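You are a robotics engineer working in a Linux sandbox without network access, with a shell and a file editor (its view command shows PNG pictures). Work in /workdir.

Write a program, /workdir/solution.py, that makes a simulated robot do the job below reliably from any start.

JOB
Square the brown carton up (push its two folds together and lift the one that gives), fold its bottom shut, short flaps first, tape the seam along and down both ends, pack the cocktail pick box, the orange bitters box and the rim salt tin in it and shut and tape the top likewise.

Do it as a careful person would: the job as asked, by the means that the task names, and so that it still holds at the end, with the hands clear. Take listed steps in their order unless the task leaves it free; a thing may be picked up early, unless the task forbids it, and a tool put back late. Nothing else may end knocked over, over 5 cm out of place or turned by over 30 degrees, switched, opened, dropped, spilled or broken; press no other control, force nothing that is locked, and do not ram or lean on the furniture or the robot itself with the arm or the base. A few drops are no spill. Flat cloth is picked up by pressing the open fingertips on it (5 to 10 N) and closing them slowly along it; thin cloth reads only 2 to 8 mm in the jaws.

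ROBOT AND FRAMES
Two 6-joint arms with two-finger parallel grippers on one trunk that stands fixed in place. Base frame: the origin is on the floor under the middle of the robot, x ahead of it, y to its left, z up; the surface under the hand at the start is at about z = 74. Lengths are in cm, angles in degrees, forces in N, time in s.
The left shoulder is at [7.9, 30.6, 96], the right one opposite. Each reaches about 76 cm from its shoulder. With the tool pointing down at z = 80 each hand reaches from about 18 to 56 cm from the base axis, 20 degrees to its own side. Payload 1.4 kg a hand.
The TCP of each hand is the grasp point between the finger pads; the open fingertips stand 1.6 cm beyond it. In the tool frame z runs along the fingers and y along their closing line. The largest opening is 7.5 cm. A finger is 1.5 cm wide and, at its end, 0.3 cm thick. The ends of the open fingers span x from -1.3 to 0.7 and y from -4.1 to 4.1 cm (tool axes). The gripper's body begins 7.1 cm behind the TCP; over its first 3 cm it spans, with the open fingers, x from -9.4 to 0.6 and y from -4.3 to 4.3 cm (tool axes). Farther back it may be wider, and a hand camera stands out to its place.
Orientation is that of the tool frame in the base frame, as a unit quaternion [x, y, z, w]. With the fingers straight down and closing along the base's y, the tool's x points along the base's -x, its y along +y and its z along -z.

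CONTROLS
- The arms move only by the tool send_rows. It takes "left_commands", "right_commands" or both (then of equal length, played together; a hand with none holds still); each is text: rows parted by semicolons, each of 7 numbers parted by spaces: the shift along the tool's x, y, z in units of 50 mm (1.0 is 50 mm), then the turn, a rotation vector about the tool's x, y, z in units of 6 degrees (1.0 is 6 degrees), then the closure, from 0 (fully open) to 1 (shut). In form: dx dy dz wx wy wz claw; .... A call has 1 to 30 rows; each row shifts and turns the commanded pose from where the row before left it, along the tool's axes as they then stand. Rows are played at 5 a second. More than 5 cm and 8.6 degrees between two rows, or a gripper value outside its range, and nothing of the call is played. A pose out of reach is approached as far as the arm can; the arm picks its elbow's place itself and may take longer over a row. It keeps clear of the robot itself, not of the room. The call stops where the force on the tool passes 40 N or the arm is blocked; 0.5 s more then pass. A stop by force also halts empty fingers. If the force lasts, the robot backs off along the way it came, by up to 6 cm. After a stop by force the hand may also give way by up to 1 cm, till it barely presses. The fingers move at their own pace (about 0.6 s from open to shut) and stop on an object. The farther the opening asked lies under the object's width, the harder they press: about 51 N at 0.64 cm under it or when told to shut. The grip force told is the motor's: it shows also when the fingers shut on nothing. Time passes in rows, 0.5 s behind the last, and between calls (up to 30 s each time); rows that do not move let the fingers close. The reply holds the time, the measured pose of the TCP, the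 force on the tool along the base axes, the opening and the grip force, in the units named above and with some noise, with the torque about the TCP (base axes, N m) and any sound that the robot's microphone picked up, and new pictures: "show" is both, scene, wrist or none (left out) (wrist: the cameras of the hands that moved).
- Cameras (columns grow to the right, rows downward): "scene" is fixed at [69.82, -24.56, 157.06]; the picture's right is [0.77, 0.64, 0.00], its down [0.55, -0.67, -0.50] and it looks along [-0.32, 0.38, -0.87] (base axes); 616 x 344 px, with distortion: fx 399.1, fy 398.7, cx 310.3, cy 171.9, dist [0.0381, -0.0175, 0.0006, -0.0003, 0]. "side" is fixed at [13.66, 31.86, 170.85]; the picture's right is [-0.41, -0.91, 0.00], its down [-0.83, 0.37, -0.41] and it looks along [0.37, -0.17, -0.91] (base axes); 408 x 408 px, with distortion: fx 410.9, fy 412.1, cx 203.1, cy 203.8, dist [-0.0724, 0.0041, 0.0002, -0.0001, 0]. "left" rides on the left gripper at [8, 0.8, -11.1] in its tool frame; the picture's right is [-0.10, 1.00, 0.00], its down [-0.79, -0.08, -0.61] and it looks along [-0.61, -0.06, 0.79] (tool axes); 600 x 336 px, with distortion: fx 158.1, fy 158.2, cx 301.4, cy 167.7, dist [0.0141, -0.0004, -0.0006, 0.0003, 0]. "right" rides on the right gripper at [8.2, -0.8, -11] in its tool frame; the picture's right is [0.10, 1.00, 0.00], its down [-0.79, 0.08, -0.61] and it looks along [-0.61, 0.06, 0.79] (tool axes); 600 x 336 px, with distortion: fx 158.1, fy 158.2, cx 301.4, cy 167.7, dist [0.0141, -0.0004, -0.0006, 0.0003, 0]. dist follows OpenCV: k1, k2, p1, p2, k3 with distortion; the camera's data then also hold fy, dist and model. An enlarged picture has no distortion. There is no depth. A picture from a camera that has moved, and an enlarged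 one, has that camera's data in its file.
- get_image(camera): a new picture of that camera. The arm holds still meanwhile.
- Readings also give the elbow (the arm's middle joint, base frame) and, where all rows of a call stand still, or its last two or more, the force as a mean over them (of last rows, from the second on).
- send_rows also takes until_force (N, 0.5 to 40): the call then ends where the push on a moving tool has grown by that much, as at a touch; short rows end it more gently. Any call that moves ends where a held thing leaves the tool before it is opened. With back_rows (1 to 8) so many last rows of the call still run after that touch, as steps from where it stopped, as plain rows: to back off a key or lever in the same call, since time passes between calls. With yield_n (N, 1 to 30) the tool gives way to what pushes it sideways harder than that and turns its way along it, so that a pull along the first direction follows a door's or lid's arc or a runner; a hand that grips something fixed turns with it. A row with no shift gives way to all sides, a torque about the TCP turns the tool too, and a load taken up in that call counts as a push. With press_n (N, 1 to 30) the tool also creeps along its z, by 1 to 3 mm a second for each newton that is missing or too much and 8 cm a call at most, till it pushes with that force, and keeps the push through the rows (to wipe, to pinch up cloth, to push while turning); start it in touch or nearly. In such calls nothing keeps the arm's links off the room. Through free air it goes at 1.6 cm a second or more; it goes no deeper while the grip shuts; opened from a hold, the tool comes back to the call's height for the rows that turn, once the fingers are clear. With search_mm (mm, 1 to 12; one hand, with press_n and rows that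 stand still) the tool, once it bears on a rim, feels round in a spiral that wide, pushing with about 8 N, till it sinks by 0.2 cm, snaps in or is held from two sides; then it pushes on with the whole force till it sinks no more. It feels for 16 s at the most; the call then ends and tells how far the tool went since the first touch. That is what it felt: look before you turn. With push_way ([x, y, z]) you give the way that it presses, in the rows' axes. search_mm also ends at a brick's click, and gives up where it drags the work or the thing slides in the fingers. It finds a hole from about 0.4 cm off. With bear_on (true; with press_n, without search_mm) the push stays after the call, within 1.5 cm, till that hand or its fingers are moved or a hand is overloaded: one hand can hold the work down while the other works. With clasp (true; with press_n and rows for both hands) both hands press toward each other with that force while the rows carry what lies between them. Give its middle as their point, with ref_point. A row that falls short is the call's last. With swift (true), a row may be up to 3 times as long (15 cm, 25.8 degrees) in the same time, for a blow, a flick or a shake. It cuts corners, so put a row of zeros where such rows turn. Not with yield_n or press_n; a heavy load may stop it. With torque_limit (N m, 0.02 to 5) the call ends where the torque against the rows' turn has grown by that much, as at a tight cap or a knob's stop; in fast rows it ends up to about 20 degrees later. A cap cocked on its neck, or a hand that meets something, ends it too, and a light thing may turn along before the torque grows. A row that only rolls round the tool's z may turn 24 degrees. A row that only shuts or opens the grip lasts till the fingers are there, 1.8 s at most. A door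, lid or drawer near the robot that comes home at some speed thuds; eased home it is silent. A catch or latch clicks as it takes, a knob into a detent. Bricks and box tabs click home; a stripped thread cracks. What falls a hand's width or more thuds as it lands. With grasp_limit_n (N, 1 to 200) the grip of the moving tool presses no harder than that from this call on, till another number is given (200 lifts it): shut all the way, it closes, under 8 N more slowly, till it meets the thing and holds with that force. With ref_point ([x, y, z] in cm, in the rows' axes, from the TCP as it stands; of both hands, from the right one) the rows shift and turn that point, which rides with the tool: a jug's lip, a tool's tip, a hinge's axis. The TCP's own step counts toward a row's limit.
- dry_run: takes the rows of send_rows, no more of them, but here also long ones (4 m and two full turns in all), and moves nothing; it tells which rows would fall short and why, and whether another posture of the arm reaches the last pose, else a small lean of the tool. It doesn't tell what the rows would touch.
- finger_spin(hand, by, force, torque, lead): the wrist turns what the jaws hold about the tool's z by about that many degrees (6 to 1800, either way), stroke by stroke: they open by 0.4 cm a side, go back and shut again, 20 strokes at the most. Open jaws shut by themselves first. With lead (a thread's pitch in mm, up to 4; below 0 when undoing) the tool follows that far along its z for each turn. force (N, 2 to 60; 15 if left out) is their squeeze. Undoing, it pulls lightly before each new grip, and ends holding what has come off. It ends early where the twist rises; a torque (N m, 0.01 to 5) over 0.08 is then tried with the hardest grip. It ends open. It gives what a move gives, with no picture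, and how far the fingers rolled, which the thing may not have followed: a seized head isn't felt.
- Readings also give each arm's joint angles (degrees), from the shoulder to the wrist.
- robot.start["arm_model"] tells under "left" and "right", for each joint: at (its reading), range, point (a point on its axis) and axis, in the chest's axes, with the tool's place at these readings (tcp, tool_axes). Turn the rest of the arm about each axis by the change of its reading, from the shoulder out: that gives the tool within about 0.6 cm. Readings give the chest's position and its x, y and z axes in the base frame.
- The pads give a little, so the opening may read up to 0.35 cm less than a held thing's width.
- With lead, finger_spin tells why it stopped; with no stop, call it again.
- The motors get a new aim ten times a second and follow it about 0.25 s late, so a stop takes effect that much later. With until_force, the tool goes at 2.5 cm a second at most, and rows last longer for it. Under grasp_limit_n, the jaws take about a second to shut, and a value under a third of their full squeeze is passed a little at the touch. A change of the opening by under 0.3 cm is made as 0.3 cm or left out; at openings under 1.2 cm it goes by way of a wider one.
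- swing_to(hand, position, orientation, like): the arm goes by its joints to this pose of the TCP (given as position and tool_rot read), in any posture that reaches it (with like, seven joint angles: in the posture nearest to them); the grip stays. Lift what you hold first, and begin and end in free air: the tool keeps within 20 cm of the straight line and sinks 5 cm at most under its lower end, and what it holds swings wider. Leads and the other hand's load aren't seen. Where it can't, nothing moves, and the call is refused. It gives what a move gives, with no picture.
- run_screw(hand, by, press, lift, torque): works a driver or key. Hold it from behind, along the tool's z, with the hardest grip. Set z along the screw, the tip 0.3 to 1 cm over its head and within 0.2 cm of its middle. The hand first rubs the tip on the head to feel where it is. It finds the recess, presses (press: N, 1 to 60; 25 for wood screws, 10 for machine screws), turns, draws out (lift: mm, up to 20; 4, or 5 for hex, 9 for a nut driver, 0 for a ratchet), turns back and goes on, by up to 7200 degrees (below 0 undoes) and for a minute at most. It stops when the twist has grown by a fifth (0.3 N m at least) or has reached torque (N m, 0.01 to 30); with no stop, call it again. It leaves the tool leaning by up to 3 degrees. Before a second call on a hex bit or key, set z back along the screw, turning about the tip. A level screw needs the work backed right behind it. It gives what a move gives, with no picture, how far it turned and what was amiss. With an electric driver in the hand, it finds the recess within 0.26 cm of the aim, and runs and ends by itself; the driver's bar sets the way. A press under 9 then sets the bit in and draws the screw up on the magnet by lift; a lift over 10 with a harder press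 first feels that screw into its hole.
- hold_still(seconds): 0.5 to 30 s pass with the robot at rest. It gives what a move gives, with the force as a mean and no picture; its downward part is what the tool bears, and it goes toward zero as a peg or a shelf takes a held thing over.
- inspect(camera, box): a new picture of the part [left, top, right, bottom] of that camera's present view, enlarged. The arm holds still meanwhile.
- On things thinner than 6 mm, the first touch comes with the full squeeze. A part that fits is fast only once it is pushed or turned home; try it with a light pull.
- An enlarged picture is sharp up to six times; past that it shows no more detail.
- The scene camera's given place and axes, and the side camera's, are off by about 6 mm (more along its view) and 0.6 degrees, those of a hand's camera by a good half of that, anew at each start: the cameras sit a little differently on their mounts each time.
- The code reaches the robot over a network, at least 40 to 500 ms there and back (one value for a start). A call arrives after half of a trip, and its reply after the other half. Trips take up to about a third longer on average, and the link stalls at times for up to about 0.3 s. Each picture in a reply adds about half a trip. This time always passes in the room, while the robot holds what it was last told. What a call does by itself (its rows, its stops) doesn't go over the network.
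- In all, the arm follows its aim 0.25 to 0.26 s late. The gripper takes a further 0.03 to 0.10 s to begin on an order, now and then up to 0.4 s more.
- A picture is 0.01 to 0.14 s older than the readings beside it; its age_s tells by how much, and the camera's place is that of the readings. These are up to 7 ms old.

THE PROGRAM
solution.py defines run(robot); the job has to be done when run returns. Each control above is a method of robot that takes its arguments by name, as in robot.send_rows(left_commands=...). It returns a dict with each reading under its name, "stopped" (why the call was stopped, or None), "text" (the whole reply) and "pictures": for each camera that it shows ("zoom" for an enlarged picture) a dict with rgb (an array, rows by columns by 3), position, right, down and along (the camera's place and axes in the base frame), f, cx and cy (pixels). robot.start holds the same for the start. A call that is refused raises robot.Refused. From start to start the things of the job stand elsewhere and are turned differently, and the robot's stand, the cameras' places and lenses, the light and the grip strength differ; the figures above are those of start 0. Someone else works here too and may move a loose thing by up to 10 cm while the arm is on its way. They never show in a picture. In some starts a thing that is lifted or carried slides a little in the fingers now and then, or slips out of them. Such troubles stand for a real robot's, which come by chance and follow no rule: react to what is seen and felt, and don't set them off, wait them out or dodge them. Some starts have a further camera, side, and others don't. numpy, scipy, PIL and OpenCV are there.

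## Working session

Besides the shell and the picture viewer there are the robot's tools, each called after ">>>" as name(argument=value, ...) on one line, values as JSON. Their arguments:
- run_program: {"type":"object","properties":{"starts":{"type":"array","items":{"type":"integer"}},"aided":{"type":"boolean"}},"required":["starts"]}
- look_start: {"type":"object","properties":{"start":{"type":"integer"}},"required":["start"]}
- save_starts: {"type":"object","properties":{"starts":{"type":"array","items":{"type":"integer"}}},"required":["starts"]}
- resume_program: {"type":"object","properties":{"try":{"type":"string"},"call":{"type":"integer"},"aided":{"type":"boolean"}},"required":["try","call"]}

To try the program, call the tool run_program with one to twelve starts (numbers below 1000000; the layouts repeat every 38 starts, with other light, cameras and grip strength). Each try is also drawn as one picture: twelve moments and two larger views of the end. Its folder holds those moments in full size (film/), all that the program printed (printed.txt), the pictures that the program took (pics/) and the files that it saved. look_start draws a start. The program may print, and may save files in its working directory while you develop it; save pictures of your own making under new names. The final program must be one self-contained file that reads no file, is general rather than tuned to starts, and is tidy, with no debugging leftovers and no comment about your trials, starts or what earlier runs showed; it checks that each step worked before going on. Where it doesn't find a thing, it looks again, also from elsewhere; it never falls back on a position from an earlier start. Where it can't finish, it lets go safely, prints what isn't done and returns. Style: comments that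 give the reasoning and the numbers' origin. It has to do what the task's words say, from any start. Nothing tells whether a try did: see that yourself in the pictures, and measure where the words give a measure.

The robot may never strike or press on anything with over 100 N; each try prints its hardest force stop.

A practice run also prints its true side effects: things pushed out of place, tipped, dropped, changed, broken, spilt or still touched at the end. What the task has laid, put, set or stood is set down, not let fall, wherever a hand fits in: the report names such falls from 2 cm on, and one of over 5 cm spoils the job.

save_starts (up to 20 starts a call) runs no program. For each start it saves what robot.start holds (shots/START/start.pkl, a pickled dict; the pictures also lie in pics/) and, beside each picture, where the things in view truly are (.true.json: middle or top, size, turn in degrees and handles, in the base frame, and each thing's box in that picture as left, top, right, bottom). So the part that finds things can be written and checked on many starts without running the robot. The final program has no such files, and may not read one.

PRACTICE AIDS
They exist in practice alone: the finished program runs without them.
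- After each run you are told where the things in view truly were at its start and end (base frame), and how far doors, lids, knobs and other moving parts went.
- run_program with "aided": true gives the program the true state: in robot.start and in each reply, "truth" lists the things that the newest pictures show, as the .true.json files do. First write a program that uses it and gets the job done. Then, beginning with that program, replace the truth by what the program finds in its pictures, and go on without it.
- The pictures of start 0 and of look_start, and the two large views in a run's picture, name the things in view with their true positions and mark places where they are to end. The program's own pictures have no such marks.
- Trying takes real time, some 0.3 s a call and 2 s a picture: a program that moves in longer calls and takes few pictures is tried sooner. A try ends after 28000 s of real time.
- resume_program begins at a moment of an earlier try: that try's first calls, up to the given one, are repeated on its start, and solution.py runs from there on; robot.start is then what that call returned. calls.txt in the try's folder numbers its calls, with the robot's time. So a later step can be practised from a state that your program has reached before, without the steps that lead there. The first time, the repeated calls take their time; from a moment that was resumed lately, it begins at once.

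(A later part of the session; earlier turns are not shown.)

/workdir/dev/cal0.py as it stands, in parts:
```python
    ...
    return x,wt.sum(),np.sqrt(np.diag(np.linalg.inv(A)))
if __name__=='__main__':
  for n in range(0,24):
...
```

```bash
cd /workdir; cat src/d_seeing.py src/m_tape.py
```

```text
# ---------------------------------------------------------------- seeing

class View:
    """A picture, the camera's pose as told and as found (eye), and how the robot stood."""

    def __init__(self, camera, picture, stance):
        self.camera, self.stance = camera, stance
        self.rgb = np.array(picture["rgb"], np.float32)
        # Where the red is burnt out, it is restored as for brown: as far over green as that is over blue.
        red, green, blue = self.rgb.transpose(2, 0, 1)
        red += np.clip((red - 240) / 10, 0, 1) * np.maximum(2 * green - blue - red, 0)
        soft = cv2.GaussianBlur(self.rgb, (0, 0), .8) + 6
        self.chroma = -1.5 * np.diff(soft) / soft.sum(-1, keepdims=True)
        axes = np.column_stack([picture[k] for k in ("right", "down", "along")])
        self.eye = self.told = pose(picture["position"], Rotation.from_matrix(axes).as_matrix())
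        self.focus = vec(picture["f"], picture.get("fy", picture["f"]))
        self.centre = vec(picture["cx"], picture["cy"]) - .5  # counted from the first pixel's middle
        self.lens = picture.get("dist", [0] * 5)
        self.balls = self.radii = None

    def settle(self, arms, seats):
        """Place the camera and the robot's balls by a calibration."""
        if self.camera in HANDS:
            self.eye = hand_eye(arms[self.camera], self.stance[self.camera][0], self.told)
        else:
            self.eye = self.told @ nudge(seats[self.camera])
        balls = np.concatenate([Body(arms[hand], width).balls(read + arms[hand].misreading(read))
                                for hand, (read, width) in self.stance.items()])
        radii = np.tile(RADII, 2)
        away = norm(balls - place(self.eye)) > radii + 2.5  # the rest is this very camera's housing
        self.balls, self.radii = balls[away], radii[away] + .3
        return self

    def project(self, points, eye=None):
        eye = self.eye if eye is None else eye
        local = (points - place(eye)) @ eye[:3, :3]
        depth = np.maximum(local[..., 2], .25 * norm(local[..., :2]) + 1e-6)  # behind: off the picture
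        x, y = local[..., 0] / depth, local[..., 1] / depth
        k1, k2, p1, p2, k3 = self.lens
        r = np.minimum(x * x + y * y, 1.3 * dot(self.centre, self.centre) / self.focus[0] ** 2)
        scale = 1 + r * (k1 + r * (k2 + r * k3)) + 2 * (p1 * y + p2 * x)
        return self.centre + self.focus * np.stack([x * scale + p2 * r, y * scale + p1 * r], -1)

    def read(self, image, pixels):
        """The image at a table of pixels."""
        return cv2.remap(image, pixels.astype(np.float32), None, cv2.INTER_LINEAR, borderMode=cv2.BORDER_REPLICATE)

    def shows(self, points, others=()):
        """Which of the points are in the picture, and behind neither the robot nor the others."""
        pixels, eye = self.project(points), place(self.eye)
        seen = ((pixels > 3) & (pixels < vec(*self.rgb.shape[1::-1]) - 4)).all(-1)
        rays, balls = points[seen] - eye, self.balls - eye
        along = (unit(rays) @ balls.T).astype(np.float32)
        hidden = ((along > np.sqrt(dot(balls, balls) - self.radii ** 2)) & (along < norm(rays)[:, None])).any(1)
        seen[seen] = ~hidden & (first_hit(eye, rays, TRUNK + list(others)) > 1)
        return seen


def hand_eye(arm, read, told):
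    """Where a hand's camera truly is when the motors read so and it is told to be there."""
    return arm.tool(read + arm.misreading(read)) @ inv(Arm(arm.hand).tool(read)) @ told @ arm.camera_seat


def first_hit(eye, rays, model):
    nearest = np.full(len(rays), np.inf)
    for shape, t in model:
        nearest = np.minimum(nearest, shape.hit((eye - place(t)) @ t[:3, :3], rays @ t[:3, :3]))
    return nearest


def likeness(chroma, colour):
    """1 at the colour, falling to 0 at 65 % of its distance from grey."""
    colour = np.asarray(colour)
    return np.clip(2 - norm(chroma - colour) / (.325 * norm(colour)), 0, 1)


class Outline:
    """Points on the edges at which a view should show a model against another colour."""

    def __init__(self, view, model, others=()):
        self.view, eye, rows = view, place(view.eye), []
        for i, (shape, t) in enumerate(model):
            if shape.colour is None:
                continue
            sight = unit((eye - place(t)) @ t[:3, :3] - shape.points)
            rim = dot(sight, shape.face_a) * dot(sight, shape.face_b) < 0
            local, out = shape.points[rim], unit(np.cross(sight, shape.ways)[rim])
            out *= np.sign(dot(out, (shape.face_a + shape.face_b)[rim]))[:, None]
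            rows.append(np.column_stack([np.full(len(local), i), local, at(t, local), out @ t[:3, :3].T,
                                         shape.ways[rim] @ t[:3, :3].T, np.tile(shape.colour, (len(local), 1))]))
        rows = np.concatenate(rows)
        points, out = rows[:, 4:7], rows[:, 7:10]
        solids = list(model) + list(others)
        keep = view.shows(points + .05 * out, solids)
        for colour in {shape.colour for shape, _ in model} - {None}:
            alike = [(shape, t) for shape, t in solids if shape.colour == colour]
            mine = keep & (rows[:, 13:] == colour).all(1)
            for step in (.2, .8):
                keep[mine] &= np.isinf(first_hit(eye, (points + step * out)[mine] - eye, alike))
        part, self.local, self.points, self.out, ways, self.colour = np.split(rows[keep], (1, 4, 7, 10, 13), 1)
        self.part = part[:, 0].astype(int)
        self.pixels = view.project(self.points)
        along = unit(view.project(self.points + .05 * ways) - self.pixels)
        self.normal = along[:, ::-1] * (1, -1)
        scale = dot(view.project(self.points + .05 * self.out) - self.pixels, self.normal) / .05
        self.normal *= np.sign(scale)[:, None]
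        self.scale = np.abs(scale)  # pixels per cm
        self.found = np.zeros(len(self.part), bool)

    def match(self, reach):
        """Move each pixel, by up to reach cm along its normal, to where the model's colour ends."""
        if not len(self.part):
            return self
        view, index = self.view, np.arange(len(self.part))
        blur = np.maximum(1.2, .1 * self.scale)[:, None] * self.normal
        steps = np.linspace(-1, 1, 41) * np.maximum(reach * self.scale, 1.5)[:, None]
        line = self.pixels[:, None] + steps[..., None] * self.normal[:, None]
        inside, outside = [norm(view.read(view.chroma, line + s * blur[:, None]) - self.colour[:, None])
                           / norm(self.colour)[:, None] for s in (-1.4, 1.4)]
        contrast = np.minimum(outside, 1) - np.maximum(inside, .15)
        best = (contrast * (1 - .35 * np.abs(np.linspace(-1, 1, 41)))).argmax(1)
        self.found = contrast[index, best] > .2
        # Chromaticity leans toward the brighter side, so the exact place is that of the raw colours' step.
        fine = np.linspace(-2.2, 2.2, 23)
        pixels = line[index, best]
        for _ in range(2):
            profile = view.read(view.rgb, pixels[:, None] + fine[:, None] * blur[:, None])
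            tint = dot(np.diff(profile), self.colour[:, None])
            rise = np.maximum(np.diff(tint, axis=1), 0) ** 2 + 1e-9
            pixels = pixels + blur * (rise @ (fine[1:] - .1) / rise.sum(1))[:, None]
        self.pixels = pixels
        return self

    def misses(self, model, eye=None):
        """How far, in cm, the model's edges lie from the pixels that were found."""
        t = np.array([t for _, t in model])[self.part]
        points = (t[:, :3, :3] @ self.local[..., None])[..., 0] + place(t)
        return (dot(self.view.project(points, eye) - self.pixels, self.normal) / self.scale)[self.found]


def solve(misses, x, spread, scale, noise=.15):
    """One robust Gauss-Newton step. x is expected near 0, within spread; misses beyond scale fade out."""
    e = misses(x)
    slopes = np.array([(misses(x + d) - e) / .01 for d in .01 * np.eye(len(x))]).T
    prior, step = np.diag((noise / np.asarray(spread, float)) ** 2), 0 * x
    for widen in (3, 2, 1.4, 1, 1, 1):
        weight = 1 / (1 + ((e + slopes @ step) / (scale * widen)) ** 2) ** 2
        step = -np.linalg.solve(slopes.T @ (slopes * weight[:, None]) + prior, slopes.T @ (weight * e) + prior @ x)
    return x + step


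def fit(build, spread, views, others=(), reaches=(1.5, .8, .4, .3)):
    """The parameters x for which the model build(x) matches the views.

    Also returns the share and the number of the outline's points that agree to 2 mm.
    """
    x = np.zeros(len(spread))
    for reach in reaches:
        outlines = [Outline(view, build(x), others).match(reach) for view in views]

        def misses(x):
            model = build(x)
            return np.concatenate([outline.misses(model) for outline in outlines])

        x = solve(misses, x, spread, reach / 2)
    agreed = int((np.abs(misses(x)) < .2).sum())
    return x, agreed / max(1, sum(len(outline.part) for outline in outlines)), agreed


def ground(middle, radius, height):
    """A square table of points, 1 cm apart, at one height."""
    steps = np.arange(-radius, radius + 1.)
    return np.stack(np.broadcast_arrays(middle[0] + steps[:, None], middle[1] + steps, height), -1)


def chart(views, points, colour, others=()):
    """How much of the colour the views show at the points, on average; a little where none sees."""
    total, count = .1, .3
    for view in views:
        seen = view.shows(points, others)
        total, count = total + seen * likeness(view.read(view.chroma, view.project(points)), colour), count + seen
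    return total / count


def guesses(model, views, middle, radius, turns, others=(), count=4):
    """Poses around the middle at which level slices through a model have its colours, and the rim has not."""
    size = int(max(norm(at(t, shape.points)[:, :2]).max() for shape, t in model if shape.colour)) + 4
    slices = {(shape.colour, round(at(t, shape.points)[:, 2].max())): at(t, shape.points)[:, 2].max()
              for shape, t in model if shape.colour}
    scores = 0
    for (colour, _), height in slices.items():
        found = chart(views, ground(middle, radius + size, middle[2] + height), colour, others)
        alike = [part for part in model if part[0].colour == colour]
        layer = []
        for turn in turns:
            distance = gaps(ground((0, 0), size, height), moved(rz(turn), alike))
            inside, rim = distance < .5, (distance > 1.2) & (distance < 3.2)
            stencil = inside / inside.sum() - rim / rim.sum()
            layer.append(cv2.filter2D(found, -1, stencil * np.sqrt(inside.sum()))[size:-size, size:-size])
        scores = scores + np.array(layer)
    poses = []
    for _ in range(count):
        k, i, j = np.unravel_index(scores.argmax(), scores.shape)
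        poses.append(pose(middle + vec(i - radius, j - radius, 0)) @ rz(turns[k]))
        scores[np.abs(wrap(np.array(turns) - turns[k])) < 25, max(i - 3, 0):i + 4, max(j - 3, 0):j + 4] = -np.inf
    return poses


def slid(t, x):
    """The pose t, shifted by x[:2] and turned by x[2] on the table."""
    return pose(place(t) + (x[0], x[1], 0), rz(x[2])[:3, :3] @ t[:3, :3])


def find(model, views, middle, radius, turns, others=()):
    """The best pose for a thing that lies somewhere around the middle, and the share of its outline that agrees."""
    results = []
    for guess in guesses(model, views, middle, radius, turns, others):
        x, share, count = fit(lambda x: moved(slid(guess, x), model), (2, 2, 10), views, others)
        results.append((count / (count / max(share, .01) + 15), slid(guess, x)))
        if results[-1][0] > .7:
            break
    return max(results, key=first)[::-1]


# ---------------------------------------------------------------- taping
# The seam's frame lies on the shut flaps, with x the way that the gun travels.

SEAM = shift(0, 0, HINGE[0] + THICK / 2) @ rz(90)
END, LEG = 10.5 + THICK, 5.5  # the end walls' outer faces, and how far the tape goes down them
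# Only with the hand's camera toward its nose can the wrist hang the gun nose down.
# Held square, the gun tapes in the most places; the hand reaches farther if it leans.
GUN_GRASPS = shift(-4.6, HANDLE_Y, 0) @ ry(vec(0, 15, -15)) @ rz(180) @ DOWN
PRESSING, CUTTING = 4, 4  # the number of steps in which the long flaps are pressed shut, and in which the tape is finished and cut
NEAR_EDGE, FAR_EDGE = 8, 3  # the steps that take the roller round the edges


def gun_stroke(steps, scene, held, liking):
    """Each step is the roller's (x, z), how far the nose points forward, and the roller's (x, z) force."""
    tools = [SEAM @ shift(x, 0, z) @ ry(-lean) @ aligned_to(-EZ, EY) @ pose(-ROLLER) @ inv(held) for x, z, lean, *_ in steps]
    return Stroke(table_of(tools), len(steps) * [scene], forces=[SEAM[:3, :3] @ (ahead, 0, up) for *_, ahead, up in steps],
                  touch=at(held, ROLLER), cargo=cargo_of(TAPE_GUN, held), liking=liking)


def taping(bench, held):
    """The strokes of the hand that holds the carton and of the gun: at the near end, along the top, at the far end.

    The tape sticks only under a few newtons, more than the carton's friction on the table takes.
    So the other hand presses on the flaps ahead of the gun at first, and beside it at last.
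    """
    upper, lower, r = bench.folds["upper"], bench.folds["lower"], ROLLER_RADIUS
    shut = carton_model(90, SHUT, lower)
    near, far = vec(8, 16, 25), vec(-56, -64, -72)  # so that the gun's frame and its blade clear the end walls
    # At an edge, the roller is let round it before the push changes direction, or it would catch there.
    steps = PRESSING * [(-END - r - 3, -LEG, near, 0, 0)] + [
        (-END - r - .5, -LEG, near, 0, 0), (-END - r, -LEG, near, 6, 0), (-END - r, -3.7, near, 6, 1), (-END - r, -.5, near, 6, 1),
        (-END - r, r, near, 4, 1), (-END + 1.3, r + .2, near, 0, 0), (-END + 1.7, r, near, 0, -7), (-5.5, r, near, 0, -8)]
    y, yaw, pitch, flip = choices((0, 2, 4), (-30, -15, 0, 15, 30), range(-60, 61, 15), (90, 270))
    holding = [(7.2, 7, 0), (7.2, 3.2, 2), (6, 1.7, 10)] + (len(steps) - 3) * [(5, .3, 15)]
    ahead = Stroke(table_of([tips_at(0, y, SEAM[2, 3] + z, rz(yaw) @ rx(pitch) @ rz(flip) @ DOWN) for _, z, _ in holding]),
                   [carton_model(90, np.maximum(upper, fold), lower) for fold in (0, 54, 70)] + (len(steps) - 3) * [shut],
                   [width for width, *_ in holding], [-force * EZ for *_, force in holding], touching=4, liking=-np.abs(yaw) / 150 - y / 15)
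    near_end = ahead, gun_stroke(steps, shut, held, -np.abs(near - 16) / 100)

    steps = [(-5, r, 12, 0, -8), (-1, r, -10, 0, -9), (3.5, r, -35, 0, -8), (8, r, far, 0, -6)]
    top = gun_stroke(steps, shut, held, -np.abs(far + 64) / 100)

    steps = 2 * [(8, r, far, 0, -6)] + [
        (END - .6, r, far, 0, -6), (END + r + .2, -1.5, far, 0, 0), (END + r, -1.8, far, -4, -1), (END + r, -2.8, far, -4, -1),
        (END + r, -LEG, far, -4, 0), (END + r, -LEG, -45, -4, 0), (END + r + .9, -LEG, -26, -3, 0), (END + r + 3.5, -LEG, -26, 0, 0)]
    turn = any_way((8, 22, 38, 52, 66))
    way, x, y = choices(range(len(turn)), (-5.2, 0, 5.2), (-5.5, -2, 2, 6))
    heights = [3] + (len(steps) - 1) * [.3]
    beside = Stroke(table_of([tips_at(x, y, SEAM[2, 3] + z, turn[way.astype(int)]) for z in heights]), len(steps) * [shut],
                    forces=[-14 * (z < 1) * EZ for z in heights], liking=-np.abs(x) / 40 - np.abs(y - 1) / 30)
    return near_end, top, (beside, gun_stroke(steps, shut, held, -np.abs(far + 64) / 100))


def gun_taking(bench, grasp, t):
    return best_plan(bench, RIGHT, grasping(TAPE_GUN, grasp[None]), t, [TAPE_GUN])


def seam_planner(held, bench):
    """The planner for taping from whichever end is handier. Its plans are those for the near end."""
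    (near_end, top, far_end), things = taping(bench, held), (CARTON, TAPE_GUN)

    def plan(frame):
        merit = 1
        for stroke in (far_end[1], near_end[1], top):
            if (merit := min(merit, best_plan(bench, RIGHT, stroke, frame, things)[0])) < 0:
                return -1, ()
        near, plans = both_plans(bench, near_end, frame, things)
        merit = min(merit, near, both_plans(bench, far_end, frame, things, None)[0] if plans else -1)
        return (merit, plans) if merit > 0 else (-1, ())
    return lambda frame: max(plan(frame), plan(frame @ rz(180)), key=first)


def has_run(bench):
    """Tell whether, since this was last asked, the tape was heard running off the roll without parting."""
    heard, bench.rig.heard = bench.rig.heard, ""
    return "rip" in heard and "snap" not in heard


def round_edge(bench, plans, step, way):
    """The tape's pull may hold the roller back at an edge. It is urged on that way until it is round it."""
    gun = plans[-1]
    for urge in range(6):
        gun.extra_force = urge * (gun.frames[0] @ SEAM)[:3, :3] @ way
        bench.play(plans, STEPS[step - (not urge):step + 1], speed=4)
        note('edge', urge, bench.lag(gun, step))
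        if bench.lag(gun, step)[2] * (way[2] - way[0]) < .8:
            break
    gun.extra_force = np.zeros(3)


def has_slid(bench):
    """Tell whether the gun has slid away from the hand's camera. By 1.5 cm, the roll's red hub would look under 6.5 cm wide."""
    view, hub = bench.rig.view(RIGHT), bench.rig.tool(RIGHT) @ bench.held[RIGHT][1] @ HUB
    redness = view.read(view.chroma, view.project(at(hub, ground((0, 0), 27, 0)[:28] / 5))) @ (1, -1)
    note('hub', (redness > .28).sum(1).max() / 5)
    return (redness > .28).sum(1).max() / 5 < 6.5


def start_strip(bench, plans):
    """Press the flaps shut, and tape up the near end and on to them. If the tape does not take, both hands draw back."""
    holder, gun = plans
    bench.play(plans, STEPS[:PRESSING], speed=4)
    bench.play(plans, STEPS[PRESSING:NEAR_EDGE - 1], speed=3)
    bench.rig.heard = ""  # the tape parts and starts anew where it leaves the bottom's strip
    bench.play(plans, [NEAR_EDGE - 1], speed=4)
    on_wall = has_run(bench)
    for urge in (0, 2, 3.5):  # as it is pressed down, the roller may drop back off the edge
        round_edge(bench, plans, NEAR_EDGE, EZ)
        gun.extra_force = urge * (gun.frames[0] @ SEAM)[:3, 0]
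        bench.play(plans, STEPS[NEAR_EDGE + 1:], speed=4)
        note('on top', urge, bench.lag(gun, -1))
        if bench.lag(gun, -1)[2] < 1.5:
            break
    ran = [on_wall, has_run(bench) and norm(bench.lag(gun, -1)) < 3 + urge / 2]
    note(ran, bench.lag(gun, -1), ctruth())
    if not all(ran):
        gun.frames, gun.extra_force = gun.frames @ pose(SEAM[:3, :3] @ (-1, 0, 1.2)), -gun.forces()  # backward, the roller would dig in
        bench.play([gun], STEPS[::-1])
    bench.play([holder], STEPS[:1])
    return ran


def end_strip(bench, plans):
    """Tape down the far end and cut the tape; without the holding hand, if that is in the way. Tells whether all went well."""
    holder, gun = plans
    bench.grip({LEFT: 0})
    bench.play([gun], STEPS[:1])
    try:
        bench.go(LEFT, bench.postures(holder)[0])
        bench.play(plans, STEPS[:2], speed=4)
        round_edge(bench, plans, FAR_EDGE, EX)
        bench.play(plans, STEPS[FAR_EDGE + 1:-CUTTING], speed=4)
    except Trouble as reason:
        note('UNHELD', reason)
        plans = [gun]
        bench.snagged([holder])
        bench.back_out([LEFT])
        bench.stand_by(LEFT, gun)
        round_edge(bench, plans, FAR_EDGE, EX)
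    whole = has_run(bench)
    note(whole, bench.lag(gun, -CUTTING - 1), ctruth())
    with contextlib.suppress(Blocked):  # the robot may leave out the last bit, where the arms are closest
        bench.play(plans, STEPS[-CUTTING:], speed=4)
    with bench.attempt(plans):
        if holder in plans:
            bench.play([holder], STEPS[:1])
        bench.stand_by(LEFT, gun)
    return whole


def lay_strip(bench):
    """One pass of the gun. Tells for each stretch of its way whether the tape has run in one piece."""
    held = bench.held[RIGHT][1]
    plans = begin(bench, seam_planner(held, bench), "tape it")
    (_, top, far_end), frame = taping(bench, held), plans[0].frames[0]
    along, last = best_plan(bench, RIGHT, top, frame)[1], both_plans(bench, far_end, frame, most=None)[1]
    if not along or not last:
        raise Trouble("the gun cannot get along the seam")
    if has_slid(bench):
        raise Trouble("the gun has slid in the fingers")
    if not all(ran := start_strip(bench, plans)):
        return ran
    set_carton(bench, upper=SHUT)
    bench.stand_by(LEFT, along[0])
    bench.play(along, STEPS[:], speed=4)
    return ran + [has_run(bench), end_strip(bench, last)]


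def shows_tape(bench, views, face, along):
    """Tell whether a band along the x of this face of the carton is of a clearly stronger colour than the card beside it.

    If the views do not show the face, a hand's camera is brought round to it. What none can see is given the benefit of the doubt.
    """
    face, (x, y) = bench.poses[CARTON] @ face, np.meshgrid(along, (-1.2, 1.2, -5, 5))
    points, middle, side = at(face, np.stack([x, y, 0 * x], -1)), at(face, np.mean(along) * EX), face[:3, 2]

    def more_views():
        for slant, hand in itertools.product((55, 74), HANDS):
            for posture in lookouts(bench, hand, middle, 2, side, slant):
                with contextlib.suppress(Trouble):
                    bench.go(hand, posture)
                    view = bench.rig.view(hand)
                    bench.stand_by(hand)
                    yield [view]

    for some in itertools.chain([views], more_views()):
        if some := [view for view in some if unit(place(view.eye) - middle) @ side > cos(75)]:
            strength = np.ma.array([norm(view.read(view.chroma, view.project(points))) for view in some],
                                   mask=[~view.shows(points, bench.solids(CARTON)) for view in some])
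            ratios = strength[:, :2] / np.ma.median(strength[:, 2:], (1, 2), keepdims=True)
            if ratios.count() > len(along):
                note('tape ratio', float(np.ma.median(ratios)), *[view.camera for view in some])
                return np.ma.median(ratios) > 1.2  # bare card gives about 1, tape 1.3 or more
    note('tape unseen')
    return True


def is_taped(bench):
    views = look(bench, alternatives=[dict(upper=(54, 90, 54, 90))])
    halves = [(rz(turn) @ SEAM, np.arange(1, 10., 2)) for turn in (0, 180)]
    legs = [(face @ shift(END, 0, 0) @ ry(90), np.linspace(2.5, 3.7, 5)) for face, _ in halves]
    return all(shows_tape(bench, views, *band) for band in halves + legs)


def side_by_side(bench, grasp, frame, t):
    """The plan for taking the gun in the pose t, with the carton in that frame."""
    balls = BALLS[TAPE_GUN]
    if (gaps(at(t, balls[:, :3]), moved(frame, bench.models[CARTON])) - balls[:, 3]).min() < 1:
        return -1, ()
    return gun_taking(supposing(bench, {CARTON: frame}), grasp, t)


def station_planner(grasp, rests, bench):
    """The planner for taping in a place that leaves the gun free to be taken in all the poses of some rest."""
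    seam = seam_planner(inv(grasp), bench)

    def plan(frame):
        merit, plans = seam(frame)
        free = plans and any(all(side_by_side(bench, grasp, frame, t)[1] for t in rest) for rest in copy.copy(rests))
        return (merit, plans) if free else (-1, ())
    return plan


def lay_out(bench):
    """Bring the gun and the carton to places that suit one way of holding the gun. Returns the planner for taking it so."""
    for grasp in GUN_GRASPS:
        taking = functools.partial(gun_taking, bench, grasp)
        if taking(bench.poses[TAPE_GUN])[0] < .3:  # the gun is moved first, since the carton may hem it in
            judges, gunless = judges_of_place(bench, TAPE_GUN, taking), supposing(bench, {TAPE_GUN: AWAY})
            rests = (t @ MISSES for t in resting_places(bench, TAPE_GUN) if all(judge(t) > .3 for judge in judges))
            planning = functools.partial(station_planner, grasp, *itertools.tee(rests, 1))  # found only as they are needed, and kept
            spot = working_place(gunless, planning)
            if planning(gunless)(spot)[1]:
                within_reach(bench, TAPE_GUN, functools.partial(side_by_side, bench, grasp, spot))
        t = bench.poses[TAPE_GUN]
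        if taking(t)[1] and position(bench, functools.partial(station_planner, grasp, [[t]]))(bench.poses[CARTON])[1]:
            return taking
    raise Trouble("there is no room for taping")


def tape_seam(bench):
    for _ in range(3):
        fold_shut(bench)
        rest, = reach_for(bench, TAPE_GUN, lay_out(bench))
        take(bench, TAPE_GUN, rest)
        ran = lay_strip(bench)
        set_down(bench, rest)
        bench.draw_back()
        if is_taped(bench) and all(ran):
            set_carton(bench, upper=SHUT)
            return
        if upright(bench) and not any(ran):  # a flap may stand up farther than the pictures tell
            fold_pair(bench, {0: LEVEL, 2: LEVEL})
    raise Trouble("the tape does not stick")


def put_gun_back(bench):
    home, t = bench.homes[TAPE_GUN], bench.poses[TAPE_GUN]
    if norm(place(t) - place(home)) > 2 or abs(wrap(heading(t) - heading(home))) > 12:
        transfer(bench, TAPE_GUN, home)
```

```bash
cd /workdir/dev; cat > v1.py <<'E'
import cv2,numpy as np,glob
def mk(files,out,w=500,h=290,n=4):
    ims=[]
    for f in files:
        im=cv2.imread(f);k=min(w/im.shape[1],h/im.shape[0]);im=cv2.resize(im,None,fx=k,fy=k,interpolation=cv2.INTER_AREA if k<1 else cv2.INTER_CUBIC)
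        c=np.zeros((h,w,3),np.uint8);c[:im.shape[0],:im.shape[1]]=im[:h,:w];cv2.putText(c,f.split('/')[-1],(3,14),0,.5,(0,255,255),1);ims.append(c)
    while len(ims)%n: ims.append(0*ims[0])
    cv2.imwrite(out,np.vstack([np.hstack(ims[i:i+n]) for i in range(0,len(ims),n)]))
if __name__=='__main__':
    R='/workdir/runs/113_start'
    mk([R+'742/pics/'+n+'.png' for n in '002_scene 003_side 009_left 011_left 014_left 016_left 019_left 021_left 024_left 027_left 036_right 038_right'.split()],'/workdir/view/a.png')
    mk(sorted(glob.glob(R+'724/film/*.png')),'/workdir/view/b.png')
    mk(sorted(glob.glob(R+'736/film/*.png')),'/workdir/view/c.png')
    mk(sorted(glob.glob(R+'748/film/*.png')),'/workdir/view/d.png')
E
python3 v1.py; ls /workdir/view | head
```

```text
a.png
b.png
c.png
d.png
dry0.png
dry1.png
dry10.png
dry11.png
dry12.png
dry13.png
```

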